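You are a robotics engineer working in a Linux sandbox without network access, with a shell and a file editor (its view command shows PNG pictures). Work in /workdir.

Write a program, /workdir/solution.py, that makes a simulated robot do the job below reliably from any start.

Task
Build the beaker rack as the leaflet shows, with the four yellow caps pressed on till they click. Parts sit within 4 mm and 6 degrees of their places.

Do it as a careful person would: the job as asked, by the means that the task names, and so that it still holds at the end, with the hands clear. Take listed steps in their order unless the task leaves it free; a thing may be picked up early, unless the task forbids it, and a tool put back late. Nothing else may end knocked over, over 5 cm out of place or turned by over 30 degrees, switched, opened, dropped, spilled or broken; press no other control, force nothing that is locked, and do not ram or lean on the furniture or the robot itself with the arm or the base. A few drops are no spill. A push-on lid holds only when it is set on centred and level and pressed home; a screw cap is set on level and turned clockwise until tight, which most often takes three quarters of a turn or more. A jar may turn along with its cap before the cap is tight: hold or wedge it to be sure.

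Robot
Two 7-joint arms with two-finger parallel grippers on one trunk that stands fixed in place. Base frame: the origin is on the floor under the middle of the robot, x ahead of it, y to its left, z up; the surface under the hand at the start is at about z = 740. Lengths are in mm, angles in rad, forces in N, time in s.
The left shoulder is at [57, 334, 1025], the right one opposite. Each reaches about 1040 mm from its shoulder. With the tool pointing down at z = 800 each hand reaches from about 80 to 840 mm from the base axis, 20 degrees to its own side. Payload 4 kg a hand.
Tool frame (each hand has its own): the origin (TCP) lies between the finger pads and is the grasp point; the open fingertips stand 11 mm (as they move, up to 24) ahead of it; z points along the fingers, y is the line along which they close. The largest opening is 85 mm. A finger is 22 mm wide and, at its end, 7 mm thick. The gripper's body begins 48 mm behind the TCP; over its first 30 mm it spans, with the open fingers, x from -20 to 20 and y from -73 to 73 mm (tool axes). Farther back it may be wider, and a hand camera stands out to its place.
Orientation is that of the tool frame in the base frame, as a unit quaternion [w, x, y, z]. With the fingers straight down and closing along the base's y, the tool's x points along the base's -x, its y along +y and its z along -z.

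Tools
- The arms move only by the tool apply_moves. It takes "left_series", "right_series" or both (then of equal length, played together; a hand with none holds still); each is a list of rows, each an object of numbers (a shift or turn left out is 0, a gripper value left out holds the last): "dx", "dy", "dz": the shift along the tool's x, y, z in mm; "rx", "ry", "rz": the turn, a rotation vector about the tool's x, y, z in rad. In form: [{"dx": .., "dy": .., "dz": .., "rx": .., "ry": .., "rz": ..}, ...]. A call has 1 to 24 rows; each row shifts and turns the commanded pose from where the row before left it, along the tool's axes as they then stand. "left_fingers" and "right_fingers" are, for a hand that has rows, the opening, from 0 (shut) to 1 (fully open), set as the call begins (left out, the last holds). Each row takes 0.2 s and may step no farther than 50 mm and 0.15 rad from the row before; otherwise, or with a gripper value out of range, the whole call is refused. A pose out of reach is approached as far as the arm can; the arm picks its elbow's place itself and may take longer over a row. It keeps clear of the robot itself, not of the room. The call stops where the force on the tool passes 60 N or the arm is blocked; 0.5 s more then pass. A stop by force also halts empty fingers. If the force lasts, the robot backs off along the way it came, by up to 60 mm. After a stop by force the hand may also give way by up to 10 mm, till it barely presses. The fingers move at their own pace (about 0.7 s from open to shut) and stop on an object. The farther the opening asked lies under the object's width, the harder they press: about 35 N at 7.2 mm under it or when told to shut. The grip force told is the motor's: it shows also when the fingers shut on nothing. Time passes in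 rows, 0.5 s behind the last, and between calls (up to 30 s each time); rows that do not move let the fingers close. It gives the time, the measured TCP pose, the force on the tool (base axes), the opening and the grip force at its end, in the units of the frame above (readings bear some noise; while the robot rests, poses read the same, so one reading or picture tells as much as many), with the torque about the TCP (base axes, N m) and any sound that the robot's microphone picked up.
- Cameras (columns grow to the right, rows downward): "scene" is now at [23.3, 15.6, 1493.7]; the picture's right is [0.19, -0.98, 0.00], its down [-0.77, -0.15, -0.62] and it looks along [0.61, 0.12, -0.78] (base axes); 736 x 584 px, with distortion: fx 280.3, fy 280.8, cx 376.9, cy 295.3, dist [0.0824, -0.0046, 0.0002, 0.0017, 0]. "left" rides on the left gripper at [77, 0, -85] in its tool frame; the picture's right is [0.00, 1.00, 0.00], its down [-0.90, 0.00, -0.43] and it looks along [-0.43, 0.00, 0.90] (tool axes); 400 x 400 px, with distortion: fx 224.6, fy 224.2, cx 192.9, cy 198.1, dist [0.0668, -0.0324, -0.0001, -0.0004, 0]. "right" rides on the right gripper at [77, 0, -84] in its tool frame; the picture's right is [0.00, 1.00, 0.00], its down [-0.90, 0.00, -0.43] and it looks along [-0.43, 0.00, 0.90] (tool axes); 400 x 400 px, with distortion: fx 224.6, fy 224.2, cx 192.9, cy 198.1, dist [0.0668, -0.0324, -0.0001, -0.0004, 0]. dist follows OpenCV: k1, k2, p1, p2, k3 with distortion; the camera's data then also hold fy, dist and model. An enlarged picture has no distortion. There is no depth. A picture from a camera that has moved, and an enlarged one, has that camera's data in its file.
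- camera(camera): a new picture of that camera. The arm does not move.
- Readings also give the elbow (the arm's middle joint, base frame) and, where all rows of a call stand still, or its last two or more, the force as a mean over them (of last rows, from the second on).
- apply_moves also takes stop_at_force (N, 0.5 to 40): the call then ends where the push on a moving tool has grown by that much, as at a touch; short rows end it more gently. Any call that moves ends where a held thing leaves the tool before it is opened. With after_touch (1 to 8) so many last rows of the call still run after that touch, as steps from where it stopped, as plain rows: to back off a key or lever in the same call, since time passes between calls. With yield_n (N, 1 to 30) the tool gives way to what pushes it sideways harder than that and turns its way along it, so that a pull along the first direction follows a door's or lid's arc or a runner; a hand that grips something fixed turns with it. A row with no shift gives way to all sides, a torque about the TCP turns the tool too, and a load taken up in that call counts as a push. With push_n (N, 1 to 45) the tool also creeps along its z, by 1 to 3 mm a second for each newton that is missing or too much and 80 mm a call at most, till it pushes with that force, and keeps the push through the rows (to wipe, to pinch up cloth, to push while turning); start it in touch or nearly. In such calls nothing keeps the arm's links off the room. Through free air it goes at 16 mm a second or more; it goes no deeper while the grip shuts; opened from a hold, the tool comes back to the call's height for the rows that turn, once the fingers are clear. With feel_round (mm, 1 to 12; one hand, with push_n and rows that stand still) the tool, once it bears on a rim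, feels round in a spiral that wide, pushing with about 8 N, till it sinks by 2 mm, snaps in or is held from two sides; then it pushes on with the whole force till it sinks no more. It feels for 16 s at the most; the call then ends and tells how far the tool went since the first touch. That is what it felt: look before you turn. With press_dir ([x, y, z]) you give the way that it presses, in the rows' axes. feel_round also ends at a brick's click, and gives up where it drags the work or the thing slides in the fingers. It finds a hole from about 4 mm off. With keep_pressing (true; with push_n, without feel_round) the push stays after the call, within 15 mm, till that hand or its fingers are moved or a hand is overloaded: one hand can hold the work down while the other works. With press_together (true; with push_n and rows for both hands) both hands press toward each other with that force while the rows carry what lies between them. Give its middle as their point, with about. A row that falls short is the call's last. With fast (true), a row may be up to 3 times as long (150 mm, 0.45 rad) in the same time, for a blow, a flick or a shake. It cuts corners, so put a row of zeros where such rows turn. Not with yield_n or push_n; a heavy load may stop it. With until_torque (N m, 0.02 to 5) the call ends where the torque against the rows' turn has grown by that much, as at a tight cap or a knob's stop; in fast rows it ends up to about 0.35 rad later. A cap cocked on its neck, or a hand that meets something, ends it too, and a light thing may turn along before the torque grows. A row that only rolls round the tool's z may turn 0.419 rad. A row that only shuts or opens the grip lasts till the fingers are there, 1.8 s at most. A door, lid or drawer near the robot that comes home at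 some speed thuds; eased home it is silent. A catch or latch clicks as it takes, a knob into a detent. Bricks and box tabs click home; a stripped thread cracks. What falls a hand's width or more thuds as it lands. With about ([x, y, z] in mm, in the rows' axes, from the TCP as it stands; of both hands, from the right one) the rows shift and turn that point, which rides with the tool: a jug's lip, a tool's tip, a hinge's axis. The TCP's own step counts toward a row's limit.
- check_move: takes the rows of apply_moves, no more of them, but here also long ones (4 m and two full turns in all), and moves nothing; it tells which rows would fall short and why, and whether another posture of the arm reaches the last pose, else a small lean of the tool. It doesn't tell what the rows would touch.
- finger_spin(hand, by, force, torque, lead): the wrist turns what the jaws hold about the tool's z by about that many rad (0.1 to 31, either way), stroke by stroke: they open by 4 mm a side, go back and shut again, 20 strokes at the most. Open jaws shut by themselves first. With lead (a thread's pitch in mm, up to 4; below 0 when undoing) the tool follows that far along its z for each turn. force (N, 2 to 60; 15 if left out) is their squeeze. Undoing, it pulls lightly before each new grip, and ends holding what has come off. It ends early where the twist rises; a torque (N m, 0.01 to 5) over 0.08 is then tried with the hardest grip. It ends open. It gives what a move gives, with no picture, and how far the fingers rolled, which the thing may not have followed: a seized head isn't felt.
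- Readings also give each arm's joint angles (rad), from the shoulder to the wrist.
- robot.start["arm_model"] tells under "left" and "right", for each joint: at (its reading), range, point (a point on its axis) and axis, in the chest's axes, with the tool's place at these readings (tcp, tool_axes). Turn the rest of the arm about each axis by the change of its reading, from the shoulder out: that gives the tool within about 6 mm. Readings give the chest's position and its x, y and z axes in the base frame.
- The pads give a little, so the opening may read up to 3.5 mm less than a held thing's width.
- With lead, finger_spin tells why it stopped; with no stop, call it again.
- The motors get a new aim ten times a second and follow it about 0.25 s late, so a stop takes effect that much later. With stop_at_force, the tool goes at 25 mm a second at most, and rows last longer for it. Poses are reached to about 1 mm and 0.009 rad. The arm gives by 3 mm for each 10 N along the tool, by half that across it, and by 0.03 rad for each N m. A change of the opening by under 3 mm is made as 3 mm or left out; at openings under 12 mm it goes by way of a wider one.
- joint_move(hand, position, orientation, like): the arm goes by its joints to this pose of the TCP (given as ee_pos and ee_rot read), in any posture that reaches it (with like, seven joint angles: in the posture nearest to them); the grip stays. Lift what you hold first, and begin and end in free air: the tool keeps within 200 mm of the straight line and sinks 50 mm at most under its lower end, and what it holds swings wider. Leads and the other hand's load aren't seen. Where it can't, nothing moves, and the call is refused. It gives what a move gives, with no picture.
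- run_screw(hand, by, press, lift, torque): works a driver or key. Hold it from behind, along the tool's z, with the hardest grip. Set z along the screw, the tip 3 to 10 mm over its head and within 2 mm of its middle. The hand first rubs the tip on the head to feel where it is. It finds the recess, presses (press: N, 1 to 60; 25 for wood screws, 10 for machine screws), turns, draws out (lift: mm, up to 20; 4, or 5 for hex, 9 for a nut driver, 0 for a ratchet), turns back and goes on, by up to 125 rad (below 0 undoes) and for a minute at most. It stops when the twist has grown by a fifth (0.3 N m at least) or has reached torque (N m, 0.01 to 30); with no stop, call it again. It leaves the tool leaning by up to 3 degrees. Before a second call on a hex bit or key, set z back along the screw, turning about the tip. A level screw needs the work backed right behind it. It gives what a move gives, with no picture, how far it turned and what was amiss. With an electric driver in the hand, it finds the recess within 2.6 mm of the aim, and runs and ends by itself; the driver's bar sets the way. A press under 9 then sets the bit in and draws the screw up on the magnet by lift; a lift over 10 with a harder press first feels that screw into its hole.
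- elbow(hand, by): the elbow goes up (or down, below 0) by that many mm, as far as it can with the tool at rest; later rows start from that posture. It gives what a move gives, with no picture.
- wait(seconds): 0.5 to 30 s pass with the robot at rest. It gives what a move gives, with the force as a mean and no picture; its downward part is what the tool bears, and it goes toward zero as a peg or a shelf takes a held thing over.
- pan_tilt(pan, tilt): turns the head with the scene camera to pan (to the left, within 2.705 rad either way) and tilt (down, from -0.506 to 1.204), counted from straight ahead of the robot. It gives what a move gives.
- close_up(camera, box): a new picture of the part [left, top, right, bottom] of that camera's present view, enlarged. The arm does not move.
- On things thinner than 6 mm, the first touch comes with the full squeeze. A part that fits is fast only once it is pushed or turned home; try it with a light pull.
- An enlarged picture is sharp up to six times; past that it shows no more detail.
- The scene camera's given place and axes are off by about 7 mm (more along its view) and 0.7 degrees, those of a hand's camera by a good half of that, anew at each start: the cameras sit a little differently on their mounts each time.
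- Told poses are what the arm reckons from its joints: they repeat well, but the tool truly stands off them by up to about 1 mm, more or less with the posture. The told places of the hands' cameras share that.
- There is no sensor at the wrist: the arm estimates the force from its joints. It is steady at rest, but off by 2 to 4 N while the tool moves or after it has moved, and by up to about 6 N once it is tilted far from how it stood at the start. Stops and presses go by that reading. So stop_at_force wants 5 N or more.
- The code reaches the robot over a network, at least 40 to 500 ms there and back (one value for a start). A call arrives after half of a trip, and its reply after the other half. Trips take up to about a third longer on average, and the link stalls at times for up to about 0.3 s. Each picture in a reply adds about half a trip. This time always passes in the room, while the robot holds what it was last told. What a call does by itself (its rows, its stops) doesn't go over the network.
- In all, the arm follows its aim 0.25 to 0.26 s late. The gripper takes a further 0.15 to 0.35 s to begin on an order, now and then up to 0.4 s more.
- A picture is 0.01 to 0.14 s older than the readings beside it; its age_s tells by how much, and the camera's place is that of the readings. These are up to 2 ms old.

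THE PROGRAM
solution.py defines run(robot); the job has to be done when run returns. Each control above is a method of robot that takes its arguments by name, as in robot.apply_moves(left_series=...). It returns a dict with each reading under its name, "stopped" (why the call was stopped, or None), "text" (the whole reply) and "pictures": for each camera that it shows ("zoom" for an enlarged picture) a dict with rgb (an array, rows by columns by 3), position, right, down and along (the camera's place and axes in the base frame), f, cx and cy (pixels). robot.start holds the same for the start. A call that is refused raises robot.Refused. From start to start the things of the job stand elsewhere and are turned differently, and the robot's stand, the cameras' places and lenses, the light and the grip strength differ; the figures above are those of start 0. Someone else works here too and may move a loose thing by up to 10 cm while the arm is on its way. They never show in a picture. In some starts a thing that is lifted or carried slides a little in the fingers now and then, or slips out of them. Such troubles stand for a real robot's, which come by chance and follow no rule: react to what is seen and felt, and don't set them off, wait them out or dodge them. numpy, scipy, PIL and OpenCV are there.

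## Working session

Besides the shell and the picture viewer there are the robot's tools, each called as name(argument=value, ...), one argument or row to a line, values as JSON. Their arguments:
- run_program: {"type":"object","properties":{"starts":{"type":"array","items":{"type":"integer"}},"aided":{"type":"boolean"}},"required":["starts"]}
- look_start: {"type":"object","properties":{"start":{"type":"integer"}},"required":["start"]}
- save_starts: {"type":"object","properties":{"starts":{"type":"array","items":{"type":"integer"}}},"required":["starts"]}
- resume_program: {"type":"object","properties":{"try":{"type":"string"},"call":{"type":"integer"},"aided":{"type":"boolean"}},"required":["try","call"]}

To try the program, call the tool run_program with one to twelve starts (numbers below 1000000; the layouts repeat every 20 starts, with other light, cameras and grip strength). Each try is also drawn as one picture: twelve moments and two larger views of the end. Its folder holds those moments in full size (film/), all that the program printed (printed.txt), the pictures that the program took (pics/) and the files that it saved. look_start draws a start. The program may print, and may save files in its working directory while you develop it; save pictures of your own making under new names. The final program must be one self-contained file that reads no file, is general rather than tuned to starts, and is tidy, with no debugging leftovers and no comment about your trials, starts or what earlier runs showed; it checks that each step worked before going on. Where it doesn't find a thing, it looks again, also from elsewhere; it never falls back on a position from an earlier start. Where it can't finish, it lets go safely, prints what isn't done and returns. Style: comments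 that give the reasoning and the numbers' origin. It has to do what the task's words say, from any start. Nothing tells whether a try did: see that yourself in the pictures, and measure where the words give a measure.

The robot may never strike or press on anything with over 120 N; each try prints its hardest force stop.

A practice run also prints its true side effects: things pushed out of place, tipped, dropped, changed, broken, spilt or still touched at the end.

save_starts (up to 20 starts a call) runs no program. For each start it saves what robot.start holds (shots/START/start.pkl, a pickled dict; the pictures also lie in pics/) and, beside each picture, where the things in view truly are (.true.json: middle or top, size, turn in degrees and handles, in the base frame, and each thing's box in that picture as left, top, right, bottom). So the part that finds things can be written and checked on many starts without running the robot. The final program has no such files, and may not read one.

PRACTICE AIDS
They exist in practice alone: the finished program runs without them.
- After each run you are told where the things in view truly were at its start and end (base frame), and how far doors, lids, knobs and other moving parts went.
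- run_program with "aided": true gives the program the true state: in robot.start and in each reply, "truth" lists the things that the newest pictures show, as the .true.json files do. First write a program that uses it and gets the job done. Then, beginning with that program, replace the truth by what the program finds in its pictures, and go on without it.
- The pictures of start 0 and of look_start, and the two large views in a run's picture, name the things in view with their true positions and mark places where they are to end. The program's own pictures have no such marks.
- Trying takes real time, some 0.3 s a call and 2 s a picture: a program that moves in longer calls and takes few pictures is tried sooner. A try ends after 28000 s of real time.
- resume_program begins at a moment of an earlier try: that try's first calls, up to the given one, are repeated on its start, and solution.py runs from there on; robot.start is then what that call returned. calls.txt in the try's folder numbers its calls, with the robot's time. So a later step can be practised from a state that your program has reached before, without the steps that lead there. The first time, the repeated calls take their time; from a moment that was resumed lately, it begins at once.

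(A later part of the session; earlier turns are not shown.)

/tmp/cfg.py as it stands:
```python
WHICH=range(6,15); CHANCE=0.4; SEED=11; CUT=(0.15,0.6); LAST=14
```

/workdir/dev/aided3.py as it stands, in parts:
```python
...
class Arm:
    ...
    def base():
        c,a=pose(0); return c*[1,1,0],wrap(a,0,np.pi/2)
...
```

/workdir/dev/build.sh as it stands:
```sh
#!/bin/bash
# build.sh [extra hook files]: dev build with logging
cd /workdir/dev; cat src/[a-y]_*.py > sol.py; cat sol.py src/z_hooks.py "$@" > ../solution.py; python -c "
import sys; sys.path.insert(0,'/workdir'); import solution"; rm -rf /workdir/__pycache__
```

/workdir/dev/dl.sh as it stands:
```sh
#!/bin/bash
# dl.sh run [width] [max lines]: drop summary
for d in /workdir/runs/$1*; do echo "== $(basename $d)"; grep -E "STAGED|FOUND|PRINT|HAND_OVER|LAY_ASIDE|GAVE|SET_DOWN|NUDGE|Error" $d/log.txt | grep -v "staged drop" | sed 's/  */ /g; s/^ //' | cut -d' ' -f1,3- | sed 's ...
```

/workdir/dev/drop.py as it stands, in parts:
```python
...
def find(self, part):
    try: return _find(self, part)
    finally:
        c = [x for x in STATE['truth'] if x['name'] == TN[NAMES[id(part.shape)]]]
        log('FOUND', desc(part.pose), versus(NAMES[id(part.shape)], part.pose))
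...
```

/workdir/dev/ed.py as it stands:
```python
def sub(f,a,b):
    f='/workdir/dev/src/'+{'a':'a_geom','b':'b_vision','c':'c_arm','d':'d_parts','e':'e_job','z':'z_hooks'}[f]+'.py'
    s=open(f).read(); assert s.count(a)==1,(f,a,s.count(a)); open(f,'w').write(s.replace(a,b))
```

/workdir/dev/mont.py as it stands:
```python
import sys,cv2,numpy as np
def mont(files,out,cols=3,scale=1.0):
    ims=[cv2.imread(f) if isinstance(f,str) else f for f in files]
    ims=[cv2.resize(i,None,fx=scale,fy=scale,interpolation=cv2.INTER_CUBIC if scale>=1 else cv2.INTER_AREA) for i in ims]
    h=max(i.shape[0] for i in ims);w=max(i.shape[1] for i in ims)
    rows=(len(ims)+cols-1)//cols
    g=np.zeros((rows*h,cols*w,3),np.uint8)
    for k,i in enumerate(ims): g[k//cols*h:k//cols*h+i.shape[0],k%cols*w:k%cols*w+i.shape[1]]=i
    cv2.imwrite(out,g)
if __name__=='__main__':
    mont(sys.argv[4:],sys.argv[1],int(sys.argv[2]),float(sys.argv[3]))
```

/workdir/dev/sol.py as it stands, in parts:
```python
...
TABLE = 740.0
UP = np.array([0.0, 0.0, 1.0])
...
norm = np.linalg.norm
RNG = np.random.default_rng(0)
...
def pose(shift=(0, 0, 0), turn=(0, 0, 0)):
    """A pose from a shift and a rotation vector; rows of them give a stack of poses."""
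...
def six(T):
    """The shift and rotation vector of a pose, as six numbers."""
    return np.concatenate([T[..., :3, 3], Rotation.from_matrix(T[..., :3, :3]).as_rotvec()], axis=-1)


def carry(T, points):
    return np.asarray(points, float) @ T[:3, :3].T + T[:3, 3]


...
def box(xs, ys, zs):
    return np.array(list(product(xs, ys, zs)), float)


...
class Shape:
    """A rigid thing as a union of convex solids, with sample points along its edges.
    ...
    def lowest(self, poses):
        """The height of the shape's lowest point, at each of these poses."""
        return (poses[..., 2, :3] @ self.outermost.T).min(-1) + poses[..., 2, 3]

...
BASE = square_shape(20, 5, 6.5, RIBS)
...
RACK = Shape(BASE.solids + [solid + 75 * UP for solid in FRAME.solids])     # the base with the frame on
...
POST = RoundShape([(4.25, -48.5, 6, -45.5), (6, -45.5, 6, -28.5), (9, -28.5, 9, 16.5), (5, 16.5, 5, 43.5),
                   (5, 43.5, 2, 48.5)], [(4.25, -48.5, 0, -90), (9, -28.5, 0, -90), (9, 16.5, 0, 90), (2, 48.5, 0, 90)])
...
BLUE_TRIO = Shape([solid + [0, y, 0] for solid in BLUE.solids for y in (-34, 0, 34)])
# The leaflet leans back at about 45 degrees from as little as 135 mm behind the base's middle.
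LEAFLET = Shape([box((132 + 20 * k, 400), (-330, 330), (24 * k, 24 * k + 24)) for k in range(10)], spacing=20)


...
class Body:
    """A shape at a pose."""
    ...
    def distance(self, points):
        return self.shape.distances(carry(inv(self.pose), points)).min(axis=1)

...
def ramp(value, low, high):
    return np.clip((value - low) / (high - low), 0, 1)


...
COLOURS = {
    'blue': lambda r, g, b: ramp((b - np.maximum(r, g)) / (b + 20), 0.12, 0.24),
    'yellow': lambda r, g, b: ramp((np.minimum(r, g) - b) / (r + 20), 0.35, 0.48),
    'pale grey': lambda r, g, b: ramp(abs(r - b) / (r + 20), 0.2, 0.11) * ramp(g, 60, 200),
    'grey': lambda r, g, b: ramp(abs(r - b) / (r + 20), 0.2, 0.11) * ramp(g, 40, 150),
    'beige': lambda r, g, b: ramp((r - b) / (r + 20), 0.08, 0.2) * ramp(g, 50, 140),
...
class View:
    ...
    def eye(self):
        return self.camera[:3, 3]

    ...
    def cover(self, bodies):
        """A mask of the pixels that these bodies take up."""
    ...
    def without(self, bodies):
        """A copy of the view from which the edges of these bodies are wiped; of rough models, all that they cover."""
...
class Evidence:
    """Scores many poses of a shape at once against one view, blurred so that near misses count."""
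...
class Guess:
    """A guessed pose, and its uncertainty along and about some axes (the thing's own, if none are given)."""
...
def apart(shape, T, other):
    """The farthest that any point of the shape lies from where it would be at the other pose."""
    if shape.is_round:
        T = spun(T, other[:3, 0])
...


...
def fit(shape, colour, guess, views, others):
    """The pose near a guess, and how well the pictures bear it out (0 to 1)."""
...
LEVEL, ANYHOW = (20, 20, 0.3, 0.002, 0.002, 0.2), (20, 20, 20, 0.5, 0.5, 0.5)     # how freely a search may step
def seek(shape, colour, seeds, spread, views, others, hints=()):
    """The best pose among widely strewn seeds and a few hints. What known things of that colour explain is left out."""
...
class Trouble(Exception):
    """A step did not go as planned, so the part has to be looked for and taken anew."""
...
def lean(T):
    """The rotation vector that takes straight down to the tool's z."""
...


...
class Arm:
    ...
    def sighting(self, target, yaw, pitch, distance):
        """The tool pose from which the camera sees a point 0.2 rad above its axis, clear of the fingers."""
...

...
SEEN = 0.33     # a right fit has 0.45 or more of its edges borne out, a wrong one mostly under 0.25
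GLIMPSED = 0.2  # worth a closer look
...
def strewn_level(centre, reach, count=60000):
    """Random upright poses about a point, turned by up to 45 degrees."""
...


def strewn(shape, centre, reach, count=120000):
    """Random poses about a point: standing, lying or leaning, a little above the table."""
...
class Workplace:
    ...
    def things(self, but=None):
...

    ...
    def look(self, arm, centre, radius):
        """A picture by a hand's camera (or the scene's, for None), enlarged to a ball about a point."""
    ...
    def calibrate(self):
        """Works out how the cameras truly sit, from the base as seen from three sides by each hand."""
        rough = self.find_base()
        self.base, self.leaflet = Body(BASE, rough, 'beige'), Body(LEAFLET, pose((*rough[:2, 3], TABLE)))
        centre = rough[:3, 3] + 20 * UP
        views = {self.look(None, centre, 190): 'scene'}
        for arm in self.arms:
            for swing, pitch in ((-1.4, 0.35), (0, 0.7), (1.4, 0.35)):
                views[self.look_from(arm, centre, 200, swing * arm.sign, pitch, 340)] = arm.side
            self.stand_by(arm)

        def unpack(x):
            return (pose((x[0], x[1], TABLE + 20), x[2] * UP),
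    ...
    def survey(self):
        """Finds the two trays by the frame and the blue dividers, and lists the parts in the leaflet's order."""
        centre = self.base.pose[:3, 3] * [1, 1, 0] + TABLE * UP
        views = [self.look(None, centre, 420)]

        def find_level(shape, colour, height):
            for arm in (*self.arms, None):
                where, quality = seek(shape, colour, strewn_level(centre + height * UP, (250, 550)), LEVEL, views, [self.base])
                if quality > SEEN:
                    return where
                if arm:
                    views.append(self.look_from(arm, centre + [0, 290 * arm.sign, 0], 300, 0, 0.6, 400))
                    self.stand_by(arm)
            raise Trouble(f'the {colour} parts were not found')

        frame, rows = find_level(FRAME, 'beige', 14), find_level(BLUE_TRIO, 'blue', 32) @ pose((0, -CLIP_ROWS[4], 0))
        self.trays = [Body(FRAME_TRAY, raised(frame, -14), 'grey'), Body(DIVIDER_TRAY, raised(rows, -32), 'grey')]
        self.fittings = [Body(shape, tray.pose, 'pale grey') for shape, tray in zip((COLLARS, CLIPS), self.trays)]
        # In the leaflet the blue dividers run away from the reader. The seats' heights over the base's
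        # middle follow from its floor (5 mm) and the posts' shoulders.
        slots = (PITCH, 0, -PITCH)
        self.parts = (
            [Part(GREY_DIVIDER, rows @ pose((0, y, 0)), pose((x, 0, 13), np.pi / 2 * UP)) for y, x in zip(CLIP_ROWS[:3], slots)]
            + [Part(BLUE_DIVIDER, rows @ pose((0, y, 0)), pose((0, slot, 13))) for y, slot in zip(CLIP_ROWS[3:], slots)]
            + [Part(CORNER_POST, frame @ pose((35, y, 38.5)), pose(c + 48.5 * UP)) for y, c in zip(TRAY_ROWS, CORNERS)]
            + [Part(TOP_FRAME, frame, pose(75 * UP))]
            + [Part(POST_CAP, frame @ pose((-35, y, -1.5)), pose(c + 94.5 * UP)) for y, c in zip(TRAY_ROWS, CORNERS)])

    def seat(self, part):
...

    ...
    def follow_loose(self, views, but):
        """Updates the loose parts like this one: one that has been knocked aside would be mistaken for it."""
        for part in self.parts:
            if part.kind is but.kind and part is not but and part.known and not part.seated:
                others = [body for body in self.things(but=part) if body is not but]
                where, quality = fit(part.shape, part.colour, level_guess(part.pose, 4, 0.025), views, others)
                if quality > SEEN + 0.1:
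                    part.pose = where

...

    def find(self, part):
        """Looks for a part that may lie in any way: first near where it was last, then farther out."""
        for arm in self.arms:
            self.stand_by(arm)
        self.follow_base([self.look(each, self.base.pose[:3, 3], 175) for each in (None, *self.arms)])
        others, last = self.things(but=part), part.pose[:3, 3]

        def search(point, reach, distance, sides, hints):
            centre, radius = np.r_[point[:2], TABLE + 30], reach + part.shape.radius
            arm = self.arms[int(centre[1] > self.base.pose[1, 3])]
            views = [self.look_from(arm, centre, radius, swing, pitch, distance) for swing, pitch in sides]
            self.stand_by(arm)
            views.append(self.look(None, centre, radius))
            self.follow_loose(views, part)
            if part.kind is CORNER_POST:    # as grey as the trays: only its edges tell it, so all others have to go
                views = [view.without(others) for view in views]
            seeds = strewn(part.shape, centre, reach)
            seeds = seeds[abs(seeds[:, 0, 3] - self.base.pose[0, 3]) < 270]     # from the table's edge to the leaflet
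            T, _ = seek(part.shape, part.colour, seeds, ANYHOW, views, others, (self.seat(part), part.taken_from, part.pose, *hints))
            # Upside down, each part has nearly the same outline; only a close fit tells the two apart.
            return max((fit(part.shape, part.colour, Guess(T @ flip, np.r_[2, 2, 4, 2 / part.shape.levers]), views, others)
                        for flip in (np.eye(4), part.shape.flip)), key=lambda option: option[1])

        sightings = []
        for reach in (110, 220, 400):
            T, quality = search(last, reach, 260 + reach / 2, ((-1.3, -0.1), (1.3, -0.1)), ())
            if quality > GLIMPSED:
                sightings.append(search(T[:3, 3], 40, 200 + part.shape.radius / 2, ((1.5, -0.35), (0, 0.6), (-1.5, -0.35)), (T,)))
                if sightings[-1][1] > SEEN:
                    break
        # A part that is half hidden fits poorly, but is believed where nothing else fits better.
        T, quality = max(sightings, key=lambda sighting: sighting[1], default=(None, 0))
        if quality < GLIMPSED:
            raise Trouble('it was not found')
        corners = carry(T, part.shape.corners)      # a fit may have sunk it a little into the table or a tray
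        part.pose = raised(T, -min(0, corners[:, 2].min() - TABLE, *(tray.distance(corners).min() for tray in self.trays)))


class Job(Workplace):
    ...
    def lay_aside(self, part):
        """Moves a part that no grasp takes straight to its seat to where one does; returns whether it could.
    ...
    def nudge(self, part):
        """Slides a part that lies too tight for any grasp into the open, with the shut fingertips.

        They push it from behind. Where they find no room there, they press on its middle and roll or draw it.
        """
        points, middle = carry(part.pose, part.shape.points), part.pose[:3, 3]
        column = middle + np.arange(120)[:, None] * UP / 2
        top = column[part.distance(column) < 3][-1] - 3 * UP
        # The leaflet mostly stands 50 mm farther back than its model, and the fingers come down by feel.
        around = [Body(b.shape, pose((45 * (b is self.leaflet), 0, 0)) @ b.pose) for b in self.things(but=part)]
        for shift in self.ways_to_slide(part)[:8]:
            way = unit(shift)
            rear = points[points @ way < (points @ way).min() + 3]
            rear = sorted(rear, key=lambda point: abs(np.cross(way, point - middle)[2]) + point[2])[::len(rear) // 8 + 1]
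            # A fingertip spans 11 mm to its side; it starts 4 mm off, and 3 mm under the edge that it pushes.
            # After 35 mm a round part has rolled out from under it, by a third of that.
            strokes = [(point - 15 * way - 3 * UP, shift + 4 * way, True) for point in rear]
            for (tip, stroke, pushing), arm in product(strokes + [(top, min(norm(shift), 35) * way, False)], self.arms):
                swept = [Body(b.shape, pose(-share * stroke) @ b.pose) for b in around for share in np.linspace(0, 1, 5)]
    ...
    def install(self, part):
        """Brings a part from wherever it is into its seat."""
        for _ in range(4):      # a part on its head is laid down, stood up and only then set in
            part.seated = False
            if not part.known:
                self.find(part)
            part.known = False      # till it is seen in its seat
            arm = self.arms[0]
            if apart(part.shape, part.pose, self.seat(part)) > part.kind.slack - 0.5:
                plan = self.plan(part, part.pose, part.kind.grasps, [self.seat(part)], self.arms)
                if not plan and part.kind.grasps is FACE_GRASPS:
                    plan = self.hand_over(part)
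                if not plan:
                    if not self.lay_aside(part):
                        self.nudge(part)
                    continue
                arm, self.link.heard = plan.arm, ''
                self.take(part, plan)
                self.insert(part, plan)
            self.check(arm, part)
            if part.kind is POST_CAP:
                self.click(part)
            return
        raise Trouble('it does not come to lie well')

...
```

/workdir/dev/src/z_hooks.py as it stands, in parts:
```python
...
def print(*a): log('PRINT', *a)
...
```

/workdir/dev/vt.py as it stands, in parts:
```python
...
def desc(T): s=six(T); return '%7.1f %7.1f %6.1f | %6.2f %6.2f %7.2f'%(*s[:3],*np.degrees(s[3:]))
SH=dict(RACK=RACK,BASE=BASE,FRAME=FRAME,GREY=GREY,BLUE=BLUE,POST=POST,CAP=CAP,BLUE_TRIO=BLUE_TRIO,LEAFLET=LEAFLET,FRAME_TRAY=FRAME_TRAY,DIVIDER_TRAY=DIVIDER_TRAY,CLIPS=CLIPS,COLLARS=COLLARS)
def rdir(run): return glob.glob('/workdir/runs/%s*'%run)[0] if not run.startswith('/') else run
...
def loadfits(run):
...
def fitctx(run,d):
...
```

```bash
cd /workdir/dev && cp -r src /tmp/src_031 && cat > /tmp/p.py <<'EOF'
from ed import sub
sub('a', """# The leaflet leans back at about 45 degrees from as little as 135 mm behind the base's middle.
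LEAFLET = Shape([box((132 + 20 * k, 400), (-330, 330), (24 * k, 24 * k + 24)) for k in range(10)], spacing=20)
""", """# The leaflet is an A3 board that leans back at 62 degrees; strips give its slope to the map of heights.
LEAFLET = Shape([carry(pose(turn=(0, -1.08, 0)), box((27 * k, 27 * k + 27), (-210, 210), (-4, 0))) for k in range(11)],
                spacing=9)
""")
sub('e', """        self.base, self.leaflet = Body(BASE, rough, 'beige'), Body(LEAFLET, pose((*rough[:2, 3], TABLE)))
""", """        self.base = Body(BASE, rough, 'beige')
        self.leaflet = Body(LEAFLET, pose((rough[0, 3] + 140, rough[1, 3], TABLE)))     # till it is seen, as near as can be
""")
sub('e', """        \"\"\"Finds the two trays by the frame and the blue dividers, and lists the parts in the leaflet's order.\"\"\"
        centre = self.base.pose[:3, 3] * [1, 1, 0] + TABLE * UP
        views = [self.look(None, centre, 420)]
""", """        \"\"\"Finds the leaflet, and the trays by the frame and the blue dividers; lists the parts in the leaflet's order.\"\"\"
        centre = self.base.pose[:3, 3] * [1, 1, 0] + TABLE * UP
        views = [self.look(None, centre, 420)]
        where, quality = seek(LEAFLET, 'pale grey', strewn_level(centre + [220, 0, 0], (100, 160)), LEVEL, views, [self.base])
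        if quality > SEEN:
            self.leaflet.pose = where @ pose((-5, 0, 0))    # one picture tells its place to about 5 mm
""")
sub('e', """        \"\"\"Updates the loose parts like this one: one that has been knocked aside would be mistaken for it.\"\"\"
        for part in self.parts:
            if part.kind is but.kind and part is not but and part.known and not part.seated:
""", """        \"\"\"Updates the other loose parts: the edges of one that has been knocked aside would mislead a search.\"\"\"
        for part in self.parts:
            if part is not but and part.known and not part.seated:
""")
sub('e', """    def find(self, part):
        \"\"\"Looks for a part that may lie in any way: first near where it was last, then farther out.\"\"\"
""", """    def belief(self, part, T, quality, views):
        \"\"\"A fit's quality, less for a wrong colour and for sticking in something, as a fit to stray edges does.\"\"\"
        masks = [view.cover([Body(part.shape, T)]) for view in views]
        colour = max(COLOURS[part.colour](*view.rgb[mask].T).sum() / (mask.sum() + 1) for view, mask in zip(views, masks))
        corners, depth = carry(T, part.shape.corners), 0
        if part.shape.is_round and apart(part.shape, T, self.seat(part)) > part.kind.slack:
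            solid = [body for body in self.things(but=part) if body not in (self.leaflet, *self.fittings)]
            depth = max(TABLE - corners[:, 2].min(), *(-body.distance(corners).min() for body in solid))
        return quality * ramp(colour, 0, 0.2) - 0.06 * max(0, depth - 1.5)

    def find(self, part):
        \"\"\"Looks for a part that may lie in any way: first near where it was last, then farther out.

        Returns how far the sighting is to be believed.
        \"\"\"
""")
sub('e', """            seeds = seeds[abs(seeds[:, 0, 3] - self.base.pose[0, 3]) < 270]     # from the table's edge to the leaflet
""", """            seeds = seeds[abs(seeds[:, 0, 3] - self.base.pose[0, 3]) < 300]     # from the table's edge to the arms' reach
""")
sub('e', """            return max((fit(part.shape, part.colour, Guess(T @ flip, np.r_[2, 2, 4, 2 / part.shape.levers]), views, others)
                        for flip in (np.eye(4), part.shape.flip)), key=lambda option: option[1])

        sightings = []
        for reach in (110, 220, 400):
            T, quality = search(last, reach, 260 + reach / 2, ((-1.3, -0.1), (1.3, -0.1)), ())
            if quality > GLIMPSED:
                sightings.append(search(T[:3, 3], 40, 200 + part.shape.radius / 2, ((1.5, -0.35), (0, 0.6), (-1.5, -0.35)), (T,)))
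                if sightings[-1][1] > SEEN:
                    break
        # A part that is half hidden fits poorly, but is believed where nothing else fits better.
        T, quality = max(sightings, key=lambda sighting: sighting[1], default=(None, 0))
        if quality < GLIMPSED:
""", """            fits = [fit(part.shape, part.colour, Guess(T @ flip, np.r_[2, 2, 4, 2 / part.shape.levers]), views, others)
                    for flip in (np.eye(4), part.shape.flip)]
            T, quality = max(fits, key=lambda option: option[1])
            return T, quality, self.belief(part, T, quality, views)

        sightings = []
        for reach in (110, 220, 300, 400):
            T, quality, belief = search(last, reach, 260 + reach / 2, ((-1.3, -0.1), (1.3, -0.1)), ())
            if quality > GLIMPSED and belief > 0:
                close = ((1.5, -0.35), (0, 0.6), (-1.5, -0.35))
                sightings.append(search(T[:3, 3], 40, 200 + part.shape.radius / 2, close, (T,)))
                if sightings[-1][2] > SEEN + 0.1:
                    break
            if quality > GLIMPSED:
                others.append(Body(part.shape, T, part.colour))     # so that the next search turns to something else
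        # A part that is half hidden fits poorly, but is believed where nothing else fits better.
        T, _, belief = max(sightings, key=lambda sighting: sighting[2], default=(None, 0, 0))
        if belief < GLIMPSED:
""")
sub('e', """*(tray.distance(corners).min() for tray in self.trays)))
""", """*(tray.distance(corners).min() for tray in self.trays)))
        return belief
""")
sub('e', """        # The leaflet mostly stands 50 mm farther back than its model, and the fingers come down by feel.
        around = [Body(b.shape, pose((45 * (b is self.leaflet), 0, 0)) @ b.pose) for b in self.things(but=part)]
""", """        around = self.things(but=part)
""")
sub('e', """            if not part.known:
                self.find(part)
            part.known = False      # till it is seen in its seat
""", """            sure = part.known or self.find(part) > SEEN
            part.known = False      # till it is seen in its seat
""")
sub('e', """                    if not self.lay_aside(part):
                        self.nudge(part)
                    continue
""", """                    if self.lay_aside(part):
                        continue
                    if not sure:
                        raise Trouble('it is not seen well enough to be pushed')
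                    self.nudge(part)
                    continue
""")
EOF
python - < /tmp/p.py && ./build.sh && cat > /tmp/t.py <<'EOF'
from vt import *
for run in sorted(glob.glob('/workdir/runs/020_*')+glob.glob('/workdir/runs/029_*')+glob.glob('/workdir/runs/031_start2[68]')):
    F=loadfits(run); d=[d for d in F.values() if d['kind']=='seek'][0]; sh,vs,ot=fitctx(run,d); c=ot[0].pose[:3,3]*[1,1,0]+TABLE*UP
    t=time.time(); T,q=seek(LEAFLET,'pale grey',strewn_level(c+[220,0,0],(100,160)),LEVEL,vs,ot)
    print(run[-2:],(T[:3,3]-c).round(),np.degrees(six(T)[3:]).round(1),'%.2f'%q,end=' | ')
    if run[-6:] in('tart26','tart28') and '031' in run: np.save('/tmp/leaf%s.npy'%run[-2:],T)
EOF
python - < /tmp/t.py
```

```text
20 [222.  32.   1.] [-0.1 -0.2  9.5] 0.75 | 21 [184.  71.   1.] [-0.1 -0.2 -1.7] 0.80 | 22 [152.  32.   3.] [ 0.6 -0.4  0.5] 0.76 | 24 [206.  12.   1.] [ 0.2 -0.  -5.9] 0.76 | 26 [178. -28.   1.] [-0.4  0.   3.7] 0.76 | 27 [234.  16.   2.] [-0.4 -0.1  8.5] 0.78 | 28 [200.  52.   1.] [  0.3  -0.2 -11.9] 0.75 | 30 [250.  12.   1.] [-0.2 -0.1 12. ] 0.80 | 31 [157.  80.   3.] [ 0.  -0.5 -1.2] 0.70 | 33 [185. -30.   1.] [-0.3  0.2  1.8] 0.75 | 23 [194. -85.  -0.] [0.  0.3 2.1] 0.76 | 25 [225.  51.   1.] [-0.3  0.1 10.3] 0.76 | 32 [188.  27.   3.] [-0.5 -0.3  7.7] 0.70 | 34 [214.  32.   1.] [-0.1  0.  -0.3] 0.75 | 35 [220.  11.   2.] [-0.1 -0.3 -2.4] 0.77 | 37 [163. -23.   1.] [-0.3 -0.1 -0.5] 0.77 | 38 [199.  42.   1.] [ 0.  -0.1 -0.4] 0.79 | 39 [211. -25.  -0.] [-0.   0.3  2.5] 0.70 | 26 [178. -28.   1.] [-0.3  0.6  3.7] 0.75 | 28 [199.  52.   1.] [  0.3   0.  -12. ] 0.75 | 
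```

```bash
cd /workdir/dev && cat > /tmp/t.py <<'EOF'
from vt import *
for run,ks in (('031_start28',(116,120,128)),('031_start26',(165,177)),('031_start23',(96,102,114))):
    F=loadfits(run)
    d0=[d for d in F.values() if d['kind']=='seek'][0]; sh,vs,ot=fitctx(run,d0); c=ot[0].pose[:3,3]*[1,1,0]+TABLE*UP
    L,q=seek(LEAFLET,'pale grey',strewn_level(c+[220,0,0],(100,160)),LEVEL,vs,ot)
    for k in ks:
        d=F[k]; sh,vs,ot=fitctx(run,d)
        for o in ot:
            if o.shape is LEAFLET: o.pose=L@pose((-5,0,0))
        if sh is POST: vs=[v.without(ot) for v in vs]
        colour,centre,std,spread,hints=d['args']; reach={0:110,1:220,2:400}[ks.index(k)+(run[-2:]=='26')]
        for rep in range(2):
            seeds=strewn(sh,hints[2][:3,3],reach); seeds=seeds[abs(seeds[:,0,3]-c[0])<300]
            T,q=seek(sh,colour,seeds,ANYHOW,vs,ot,hints); print(run[-2:],k,reach,desc(T),'%.2f'%q)
        if k==96:
            T0=pose((620,276,792.5)); print('truth',fit(POST,'grey',Guess(T0,np.r_[2,2,2,2/POST.levers]),vs,ot)[1],[Evidence(v,POST,'grey',np.arange(len(POST.points)),[o for o in ot if o.shape is LEAFLET or 'grey' in o.colour]+v.robot_bodies,T0[:3,3]) for v in vs].__len__())
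EOF
python - < /tmp/t.py
```

```text
28 116 110   723.7   181.9  749.2 |  91.86   7.41   34.39 0.53
28 116 110   723.8   181.9  749.1 |  93.05  -0.62   42.03 0.53
28 120 220   724.0   182.4  749.1 |  77.03  45.55   -7.79 0.43
28 120 220   723.9   182.3  749.2 |  86.52  23.52   16.72 0.42
28 128 400   725.2   183.1  748.2 |  92.00   2.53   37.95 0.38
28 128 400   725.2   182.9  748.0 |  87.57  23.28   17.33 0.38
26 165 220   651.3   302.0  748.7 |  -1.32   0.28  -30.96 0.72
26 165 220   651.3   302.0  748.7 |  -1.41  -0.96 -126.80 0.72
26 177 400   652.0   302.6  748.5 |  -3.21   2.69   -4.28 0.71
26 177 400   652.1   302.6  748.5 |  -4.02  -3.81 -162.97 0.71
23 96 110   607.8   356.4  791.9 |   0.80  -1.58   -4.53 0.01
23 96 110   752.3    70.6  747.6 | -29.83 118.48  108.01 0.25
truth 0.424592121886339 3
23 102 220   826.5   132.3  778.4 |  23.34  40.34   77.69 0.27
23 102 220   837.7   133.5  782.2 |  41.69  32.07  119.39 0.27
23 114 400   849.5   132.6  793.6 | -21.99  39.70  -25.39 0.24
23 114 400   844.1   132.5  796.6 |  36.70 -117.97  -16.84 0.27
```

```bash
cd /workdir/dev && cat > /tmp/p.py <<'EOF'
from ed import sub
sub('a', """# The leaflet is an A3 board that leans back at 62 degrees; strips give its slope to the map of heights.
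LEAFLET = Shape([carry(pose(turn=(0, -1.08, 0)), box((27 * k, 27 * k + 27), (-210, 210), (-4, 0))) for k in range(11)],
                spacing=9)
""", """# The leaflet is an A3 board that leans back at 62 degrees. As an obstacle it is 7 mm stouter all round,
# and cut into strips, which give its slope to the map of heights.
LEAN = pose(turn=(0, -1.08, 0))
BOARD = Shape([carry(LEAN, box((0, 297), (-210, 210), (-3, 0)))], spacing=10)
LEAFLET = Shape([carry(LEAN, box((x, x + 26), (-217, 217), (-10, 7))) for x in range(-7, 305, 26)], spacing=10)
""")
sub('e', """        where, quality = seek(LEAFLET, 'pale grey',""", """        where, quality = seek(BOARD, 'pale grey',""")
sub('e', """            self.leaflet.pose = where @ pose((-5, 0, 0))    # one picture tells its place to about 5 mm
""", """            self.leaflet.pose = where
""")
sub('e', """def strewn(shape, centre, reach, count=120000):
    \"\"\"Random poses about a point: standing, lying or leaning, a little above the table.\"\"\"
    tilt = np.where(RNG.random(count) < 0.5, RNG.choice([0, 0.5, 0.5, 1], count), RNG.random(count)) * np.pi
    slope = RNG.normal(0, 0.12, count)
    turn = Rotation.from_euler('ZYX', np.c_[RNG.uniform(-np.pi, np.pi, count), slope, tilt])
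    poses = pose(centre + RNG.normal(0, reach / 2, (count, 3)), turn.as_rotvec())
    poses[:, 2, 3] = TABLE + RNG.exponential(22, count) - shape.lowest(poses) + poses[:, 2, 3]
""", """def strewn(shape, centre, reach, count=160000):
    \"\"\"Random poses about a point: a third stand or lie on the table or a tray, a third higher up, and the rest lean.\"\"\"
    third = RNG.integers(3, size=count)
    tilt = np.where(third < 2, RNG.choice([0, 0.5, 0.5, 1], count), RNG.random(count)) * np.pi
    slope, height = np.where(third > 0, [RNG.normal(0, 0.12, count), RNG.exponential(22, count)], [[0], [2]])
    turn = Rotation.from_euler('ZYX', np.c_[RNG.uniform(-np.pi, np.pi, count), slope, tilt])
    poses = pose(centre + RNG.normal(0, reach / 2, (count, 3)), turn.as_rotvec())
    poses[:, 2, 3] += TABLE + height - shape.lowest(poses)
""")
sub('z', "NAMES = {id(RACK): 'RACK',", "NAMES = {id(BOARD): 'BOARD', id(RACK): 'RACK',")
sub('z', "TN = dict(RACK='rack base',", "TN = dict(BOARD='none', RACK='rack base',")
EOF
python - < /tmp/p.py && sed -i "s/^SH=dict(RACK=RACK,/SH=dict(BOARD=BOARD,RACK=RACK,/" vt.py && ./build.sh && cat > t37.py <<'EOF'
"""wide searches for posts, again with the present code"""
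from vt import *
tot=np.zeros(3,int); seen=set()
for run in sys.argv[1:]:
    F=loadfits(run)
    d0=[d for d in F.values() if d['kind']=='seek'][0]; sh,vs,ot=fitctx(run,d0); c=ot[0].pose[:3,3]*[1,1,0]+TABLE*UP
    L,q=seek(BOARD,'pale grey',strewn_level(c+[220,0,0],(100,160)),LEVEL,vs,ot)
    for k,d in F.items():
        if d['kind']=='seek' and d['shape']=='POST' and len(d['views'])==3 and d['truth']:
            sh,vs,ot=fitctx(run,d)
            lost=[x for x in d['truth'] if x['name']=='corner post' and all(norm(o.pose[:3,3]-x['centre'])>8 for o in ot if o.shape is POST)]
            if len(lost)!=1: continue
            lost=lost[0]; colour,centre,std,spread,hints=d['args']; reach=110 if std<70 else 220 if std<110 else 400
            key=(run,tuple(lost['centre']),reach)
            if key in seen: continue
            seen.add(key)
            for o in ot:
                if o.shape is LEAFLET: o.pose=L
            vs=[v.without(ot) for v in vs]
            seeds=strewn(sh,hints[2][:3,3],reach); seeds=seeds[abs(seeds[:,0,3]-c[0])<300]
            T,q=seek(sh,colour,seeds,ANYHOW,vs,ot,hints)
            old=norm(d['res'][0][:3,3]-lost['centre'])<15; new=norm(T[:3,3]-lost['centre'])<15; tot+=[1,old,new]
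            if not(old and new): print(run[-11:],k,reach,'dist %.0f'%norm((hints[2][:3,3]-lost['centre'])[:2]),lost['centre'],lost['tilt'],'old',int(old),'new',int(new),T[:3,3].round(),'%.2f'%q)
print(tot)
EOF
R=$(cd ../runs; for r in 02[1-9]_* 031_*; do grep -q "seek POST" $r/log.txt 2>/dev/null && echo $r; done); echo $R; python t37.py $(echo "$R" | awk 'NR%2') > /tmp/o1.txt 2>&1 & sleep 2; python t37.py $(echo "$R" | awk 'NR%2==0') > /tmp/o2.txt 2>&1; wait; cat /tmp/o1.txt /tmp/o2.txt
```

```text
021_start21 021_start22 021_start31 022_start21 022_start22 022_start31 025_start23 025_start25 031_start23 031_start28 031_start35
Traceback (most recent call last):
  File "/workdir/dev/t37.py", line 20, in <module>
    seeds=strewn(sh,hints[2][:3,3],reach); seeds=seeds[abs(seeds[:,0,3]-c[0])<300]
                    ~~~~~^^^
IndexError: tuple index out of range
Traceback (most recent call last):
  File "/workdir/dev/t37.py", line 20, in <module>
    seeds=strewn(sh,hints[2][:3,3],reach); seeds=seeds[abs(seeds[:,0,3]-c[0])<300]
                    ~~~~~^^^
IndexError: tuple index out of range
```

```bash
cd /workdir/dev && sed -i 's/hints\[2\]\[:3,3\]/last/g; s/            key=(run/            last=hints[2][:3,3] if len(hints)>2 else centre\n            key=(run/' t37.py; R=$(cd ../runs; for r in 02[1-9]_* 031_*; do grep -q "seek POST" $r/log.txt 2>/dev/null && echo $r; done); python t37.py $(echo "$R" | awk 'NR%2') > /tmp/o1.txt 2>&1 & sleep 2; python t37.py $(echo "$R" | awk 'NR%2==0') > /tmp/o2.txt 2>&1; wait; cat /tmp/o1.txt /tmp/o2.txt
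```

```text
021_start31 143 110 dist 5 [600.0, 170.0, 792.0] 11 old 0 new 1 [600. 168. 793.] 0.47
031_start23 96 110 dist 124 [620.0, 276.0, 792.0] 0 old 0 new 0 [608. 356. 792.] 0.01
031_start23 102 220 dist 124 [620.0, 276.0, 792.0] 0 old 0 new 0 [486. 180. 748.] 0.33
031_start23 114 400 dist 124 [620.0, 276.0, 792.0] 0 old 0 new 0 [637. 155. 912.] 0.09
031_start35 138 400 dist 101 [452.0, 29.0, 787.0] 35 old 0 new 1 [452.  27. 792.] 0.26
[14  9 11]
021_start22 92 110 dist 127 [671.0, 79.0, 792.0] 21 old 0 new 1 [671.  84. 781.] 0.38
022_start21 104 400 dist 85 [567.0, -96.0, 773.0] 61 old 0 new 0 [564. -90. 753.] 0.47
022_start31 121 110 dist 6 [598.0, 169.0, 793.0] 9 old 1 new 0 [528.  75. 757.] 0.23
031_start28 116 110 dist 75 [723.0, 181.0, 749.0] 90 old 0 new 1 [724. 182. 749.] 0.48
031_start28 120 220 dist 75 [723.0, 181.0, 749.0] 90 old 0 new 1 [724. 182. 749.] 0.39
031_start28 128 400 dist 75 [723.0, 181.0, 749.0] 90 old 0 new 1 [725. 183. 748.] 0.33
[13  8 11]
```

```bash
cd /workdir/dev && sed -i 's/    try: return _find(self, part)/    b = None\n    try: b = _find(self, part); return b/; s/log(.FOUND., desc(part.pose), versus(NAMES\[id(part.shape)\], part.pose))/log("FOUND", desc(part.pose), versus(NAMES[id(part.shape)], part.pose), b and "b%.2f" % b)/' drop.py && ./build.sh /tmp/cfg.py drop.py
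```

```text
(no output)
```

run_program(
  starts=[26,28,30,37],
  aided=true,
)

```text
start 26: the program ran to its end; ended at 712 s after 400 calls; force stops 0; side effects: none; picture: runs/032_start26/film.png
truly, at the start (base frame, mm): rack base middle [482.0, 44.0, 760.0], turned 91.0 degrees; lower divider middle [441.0, -161.0, 772.0], turned 8.0 degrees; upper divider middle [456.0, -262.0, 772.0], turned 8.0 degrees; lower divider middle [446.0, -195.0, 772.0], turned 8.0 degrees; upper divider middle [460.0, -296.0, 772.0], turned 8.0 degrees; lower divider middle [451.0, -228.0, 772.0], turned 8.0 degrees; upper divider middle [465.0, -329.0, 772.0], turned 8.0 degrees; top frame middle [467.0, 359.0, 754.0], turned -88.0 degrees; corner post middle [500.0, 426.0, 792.0], turned -88.0 degrees; corner post middle [502.0, 382.0, 792.0], turned -88.0 degrees; corner post middle [503.0, 338.0, 792.0], turned -88.0 degrees; corner post middle [504.0, 294.0, 792.0], turned -88.0 degrees; post cap middle [430.0, 424.0, 752.0], turned 92.0 degrees; post cap middle [432.0, 380.0, 752.0], turned 92.0 degrees; post cap middle [433.0, 336.0, 752.0], turned 92.0 degrees; post cap middle [434.0, 292.0, 752.0], turned 92.0 degrees
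truly, at the end (base frame, mm): rack base middle [482.0, 44.0, 760.0], turned 91.0 degrees; lower divider middle [540.0, 45.0, 773.0], turned 91.0 degrees; upper divider middle [482.0, 102.0, 773.0], turned 1.0 degrees; lower divider middle [483.0, 44.0, 773.0], turned 91.0 degrees; upper divider middle [483.0, 44.0, 773.0], turned 1.0 degrees; lower divider middle [425.0, 43.0, 773.0], turned 91.0 degrees; upper divider middle [482.0, -13.0, 773.0], turned 1.0 degrees; top frame middle [483.0, 43.0, 835.0], turned -179.0 degrees; corner post middle [592.0, -63.0, 808.0], turned -88.0 degrees; corner post middle [376.0, -66.0, 808.0], turned -103.0 degrees; corner post middle [589.0, 153.0, 808.0], turned -73.0 degrees; corner post middle [373.0, 151.0, 808.0], turned -133.0 degrees; post cap middle [592.0, -63.0, 855.0], turned 103.0 degrees; post cap middle [376.0, -66.0, 854.0], turned 46.0 degrees; post cap middle [589.0, 153.0, 854.0], turned 107.0 degrees; post cap middle [373.0, 151.0, 854.0], turned 58.0 degrees

start 28: the program ran to its end; ended at 659 s after 373 calls; force stops 0; side effects: none; picture: runs/032_start28/film.png
truly, at the start (base frame, mm): rack base middle [546.0, 36.0, 760.0], turned -96.0 degrees; lower divider middle [511.0, -158.0, 772.0], turned -7.0 degrees; upper divider middle [498.0, -259.0, 772.0], turned -7.0 degrees; lower divider middle [507.0, -192.0, 772.0], turned -7.0 degrees; upper divider middle [494.0, -293.0, 772.0], turned -7.0 degrees; lower divider middle [502.0, -225.0, 772.0], turned -7.0 degrees; upper divider middle [490.0, -327.0, 772.0], turned -7.0 degrees; top frame middle [517.0, 349.0, 754.0], turned -97.0 degrees; corner post middle [560.0, 410.0, 792.0], turned -97.0 degrees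; corner post middle [554.0, 367.0, 792.0], turned -97.0 degrees; corner post middle [548.0, 323.0, 792.0], turned -97.0 degrees; corner post middle [543.0, 279.0, 792.0], turned -97.0 degrees; post cap middle [490.0, 419.0, 752.0], turned 83.0 degrees; post cap middle [485.0, 376.0, 752.0], turned 83.0 degrees; post cap middle [479.0, 332.0, 752.0], turned 83.0 degrees; post cap middle [473.0, 288.0, 752.0], turned 83.0 degrees
truly, at the end (base frame, mm): rack base middle [547.0, 36.0, 760.0], turned -96.0 degrees; lower divider middle [604.0, 31.0, 773.0], turned 84.0 degrees; upper divider middle [552.0, 92.0, 773.0], turned -6.0 degrees; lower divider middle [547.0, 36.0, 773.0], turned 85.0 degrees; upper divider middle [547.0, 37.0, 773.0], turned -6.0 degrees; lower divider middle [490.0, 42.0, 773.0], turned 85.0 degrees; upper divider middle [542.0, -21.0, 773.0], turned -5.0 degrees; top frame middle [547.0, 36.0, 835.0], turned -96.0 degrees; corner post middle [644.0, -82.0, 808.0], turned -97.0 degrees; corner post middle [429.0, -61.0, 808.0], turned -97.0 degrees; corner post middle [665.0, 133.0, 808.0], turned -67.0 degrees; corner post middle [450.0, 154.0, 808.0], turned -114.0 degrees; post cap middle [644.0, -82.0, 854.0], turned 139.0 degrees; post cap middle [429.0, -61.0, 854.0], turned -35.0 degrees; post cap middle [665.0, 133.0, 854.0], turned 101.0 degrees; post cap middle [450.0, 154.0, 854.0], turned 90.0 degrees

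start 30: the program ran to its end; ended at 1103 s after 467 calls; force stops 0; side effects: none; picture: runs/032_start30/film.png
truly, at the start (base frame, mm): rack base middle [454.0, 2.0, 760.0], turned -88.0 degrees; lower divider middle [487.0, -184.0, 772.0], turned -6.0 degrees; upper divider middle [477.0, -285.0, 772.0], turned -6.0 degrees; lower divider middle [484.0, -218.0, 772.0], turned -6.0 degrees; upper divider middle [473.0, -319.0, 772.0], turned -6.0 degrees; lower divider middle [480.0, -251.0, 772.0], turned -6.0 degrees; upper divider middle [470.0, -353.0, 772.0], turned -6.0 degrees; top frame middle [476.0, 302.0, 754.0], turned -93.0 degrees; corner post middle [514.0, 366.0, 792.0], turned -93.0 degrees; corner post middle [512.0, 322.0, 792.0], turned -93.0 degrees; corner post middle [509.0, 278.0, 792.0], turned -93.0 degrees; corner post middle [507.0, 234.0, 792.0], turned -93.0 degrees; post cap middle [445.0, 370.0, 752.0], turned 87.0 degrees; post cap middle [442.0, 326.0, 752.0], turned 87.0 degrees; post cap middle [439.0, 282.0, 752.0], turned 87.0 degrees; post cap middle [437.0, 238.0, 752.0], turned 87.0 degrees
truly, at the end (base frame, mm): rack base middle [455.0, 2.0, 760.0], turned -88.0 degrees; lower divider middle [512.0, 5.0, 773.0], turned 93.0 degrees; upper divider middle [453.0, 59.0, 773.0], turned 2.0 degrees; lower divider middle [455.0, 2.0, 773.0], turned 93.0 degrees; upper divider middle [455.0, 2.0, 773.0], turned 2.0 degrees; lower divider middle [398.0, -1.0, 773.0], turned 93.0 degrees; upper divider middle [458.0, -55.0, 773.0], turned 3.0 degrees; top frame middle [454.0, 2.0, 835.0], turned -87.0 degrees; corner post middle [567.0, -101.0, 808.0], turned -94.0 degrees; corner post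 middle [352.0, -111.0, 808.0], turned -55.0 degrees; corner post middle [558.0, 114.0, 808.0], turned -155.0 degrees; corner post middle [342.0, 104.0, 808.0], turned -143.0 degrees; post cap middle [567.0, -101.0, 854.0], turned 42.0 degrees; post cap middle [352.0, -111.0, 854.0], turned 106.0 degrees; post cap middle [558.0, 114.0, 854.0], turned 60.0 degrees; post cap middle [342.0, 104.0, 854.0], turned 12.0 degrees

start 37: the program ran to its end; ended at 638 s after 368 calls; force stops 0; side effects: none; picture: runs/032_start37/film.png
truly, at the start (base frame, mm): rack base middle [634.0, -44.0, 760.0], turned -84.0 degrees; lower divider middle [584.0, -233.0, 772.0], turned 3.0 degrees; upper divider middle [589.0, -335.0, 772.0], turned 3.0 degrees; lower divider middle [586.0, -267.0, 772.0], turned 3.0 degrees; upper divider middle [591.0, -369.0, 772.0], turned 3.0 degrees; lower divider middle [587.0, -301.0, 772.0], turned 3.0 degrees; upper divider middle [593.0, -403.0, 772.0], turned 3.0 degrees; top frame middle [623.0, 255.0, 754.0], turned -92.0 degrees; corner post middle [660.0, 320.0, 792.0], turned -92.0 degrees; corner post middle [659.0, 276.0, 792.0], turned -92.0 degrees; corner post middle [658.0, 232.0, 792.0], turned -92.0 degrees; corner post middle [656.0, 188.0, 792.0], turned -92.0 degrees; post cap middle [590.0, 322.0, 752.0], turned 88.0 degrees; post cap middle [589.0, 278.0, 752.0], turned 88.0 degrees; post cap middle [588.0, 234.0, 752.0], turned 88.0 degrees; post cap middle [587.0, 190.0, 752.0], turned 88.0 degrees
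truly, at the end (base frame, mm): rack base middle [634.0, -45.0, 760.0], turned -84.0 degrees; lower divider middle [691.0, -38.0, 773.0], turned 96.0 degrees; upper divider middle [629.0, 12.0, 773.0], turned 6.0 degrees; lower divider middle [635.0, -44.0, 773.0], turned 96.0 degrees; upper divider middle [635.0, -44.0, 773.0], turned 6.0 degrees; lower divider middle [578.0, -51.0, 773.0], turned 96.0 degrees; upper divider middle [642.0, -101.0, 773.0], turned 6.0 degrees; top frame middle [636.0, -45.0, 835.0], turned -84.0 degrees; corner post middle [754.0, -141.0, 808.0], turned 160.0 degrees; corner post middle [539.0, -164.0, 808.0], turned -145.0 degrees; corner post middle [731.0, 74.0, 808.0], turned -77.0 degrees; corner post middle [516.0, 51.0, 808.0], turned -107.0 degrees; post cap middle [754.0, -141.0, 854.0], turned 75.0 degrees; post cap middle [539.0, -164.0, 854.0], turned 74.0 degrees; post cap middle [731.0, 74.0, 854.0], turned 101.0 degrees; post cap middle [516.0, 51.0, 854.0], turned 73.0 degrees
```

```bash
cd /workdir/dev && ./dl.sh 032 110 45 | head -150; wc -l src/*.py
```

```text
== 032_start26
314 DROP 10
372 FOUND 472.5 316.0 763.1 E [-0.5 0. -0.9] tilt 3.4/3 b0.68
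426 DROP 11
484 FOUND 516.6 197.2 748.7 E [0.6 0.2 0.7] tilt 1.0/0 b0.65
606 DROP 14
663 FOUND 435.4 291.5 752.3 E [ 0.4 -0.5 0.3] tilt 0.9/0 b0.57
712 The rack is built.
== 032_start28
353 DROP 11
412 FOUND 472.1 312.9 754.0 E [0.1 0.9 2. ] tilt 0.3/0 b0.54
552 DROP 14
610 FOUND 465.0 240.3 753.4 E [-0. 1.3 1.4] tilt 0.2/0 b0.53
658 The rack is built.
== 032_start30
309 DROP 7
379 FOUND 405.7 130.7 750.0 E [ 0.7 -0.3 1. ] tilt 90.1/90 b0.48
379 LAY_ASIDE post 7 call 176
379 NUDGE post 7 call 176
477 FOUND 331.1 126.3 749.5 E [ 1.1 -0.7 0.5] tilt 90.5/90 b0.49
477 LAY_ASIDE post 7 call 203
512 SET_DOWN call 210
580 FOUND 283.0 -74.7 749.6 E [-0. 0.3 0.6] tilt 90.1/90 b0.56
636 DROP 8
704 FOUND 448.9 272.1 754.0 E [0.9 0.1 1. ] tilt 90.2/90 b0.59
895 DROP 12
964 FOUND 412.5 182.3 753.6 E [0.5 0.3 1.6] tilt 0.9/0 b0.59
1103 The rack is built.
== 032_start37
220 DROP 6
278 FOUND 690.0 153.2 792.7 E [-0. -0.8 0.7] tilt 0.3/0 b0.43
322 DROP 7
382 FOUND 597.6 53.9 793.5 E [-0.4 -1.1 0.5] tilt 0.2/0 b0.46
637 The rack is built.
  271 src/a_geom.py
  327 src/b_vision.py
  151 src/c_arm.py
  103 src/d_parts.py
  623 src/e_job.py
   72 src/z_hooks.py
 1547 total
```

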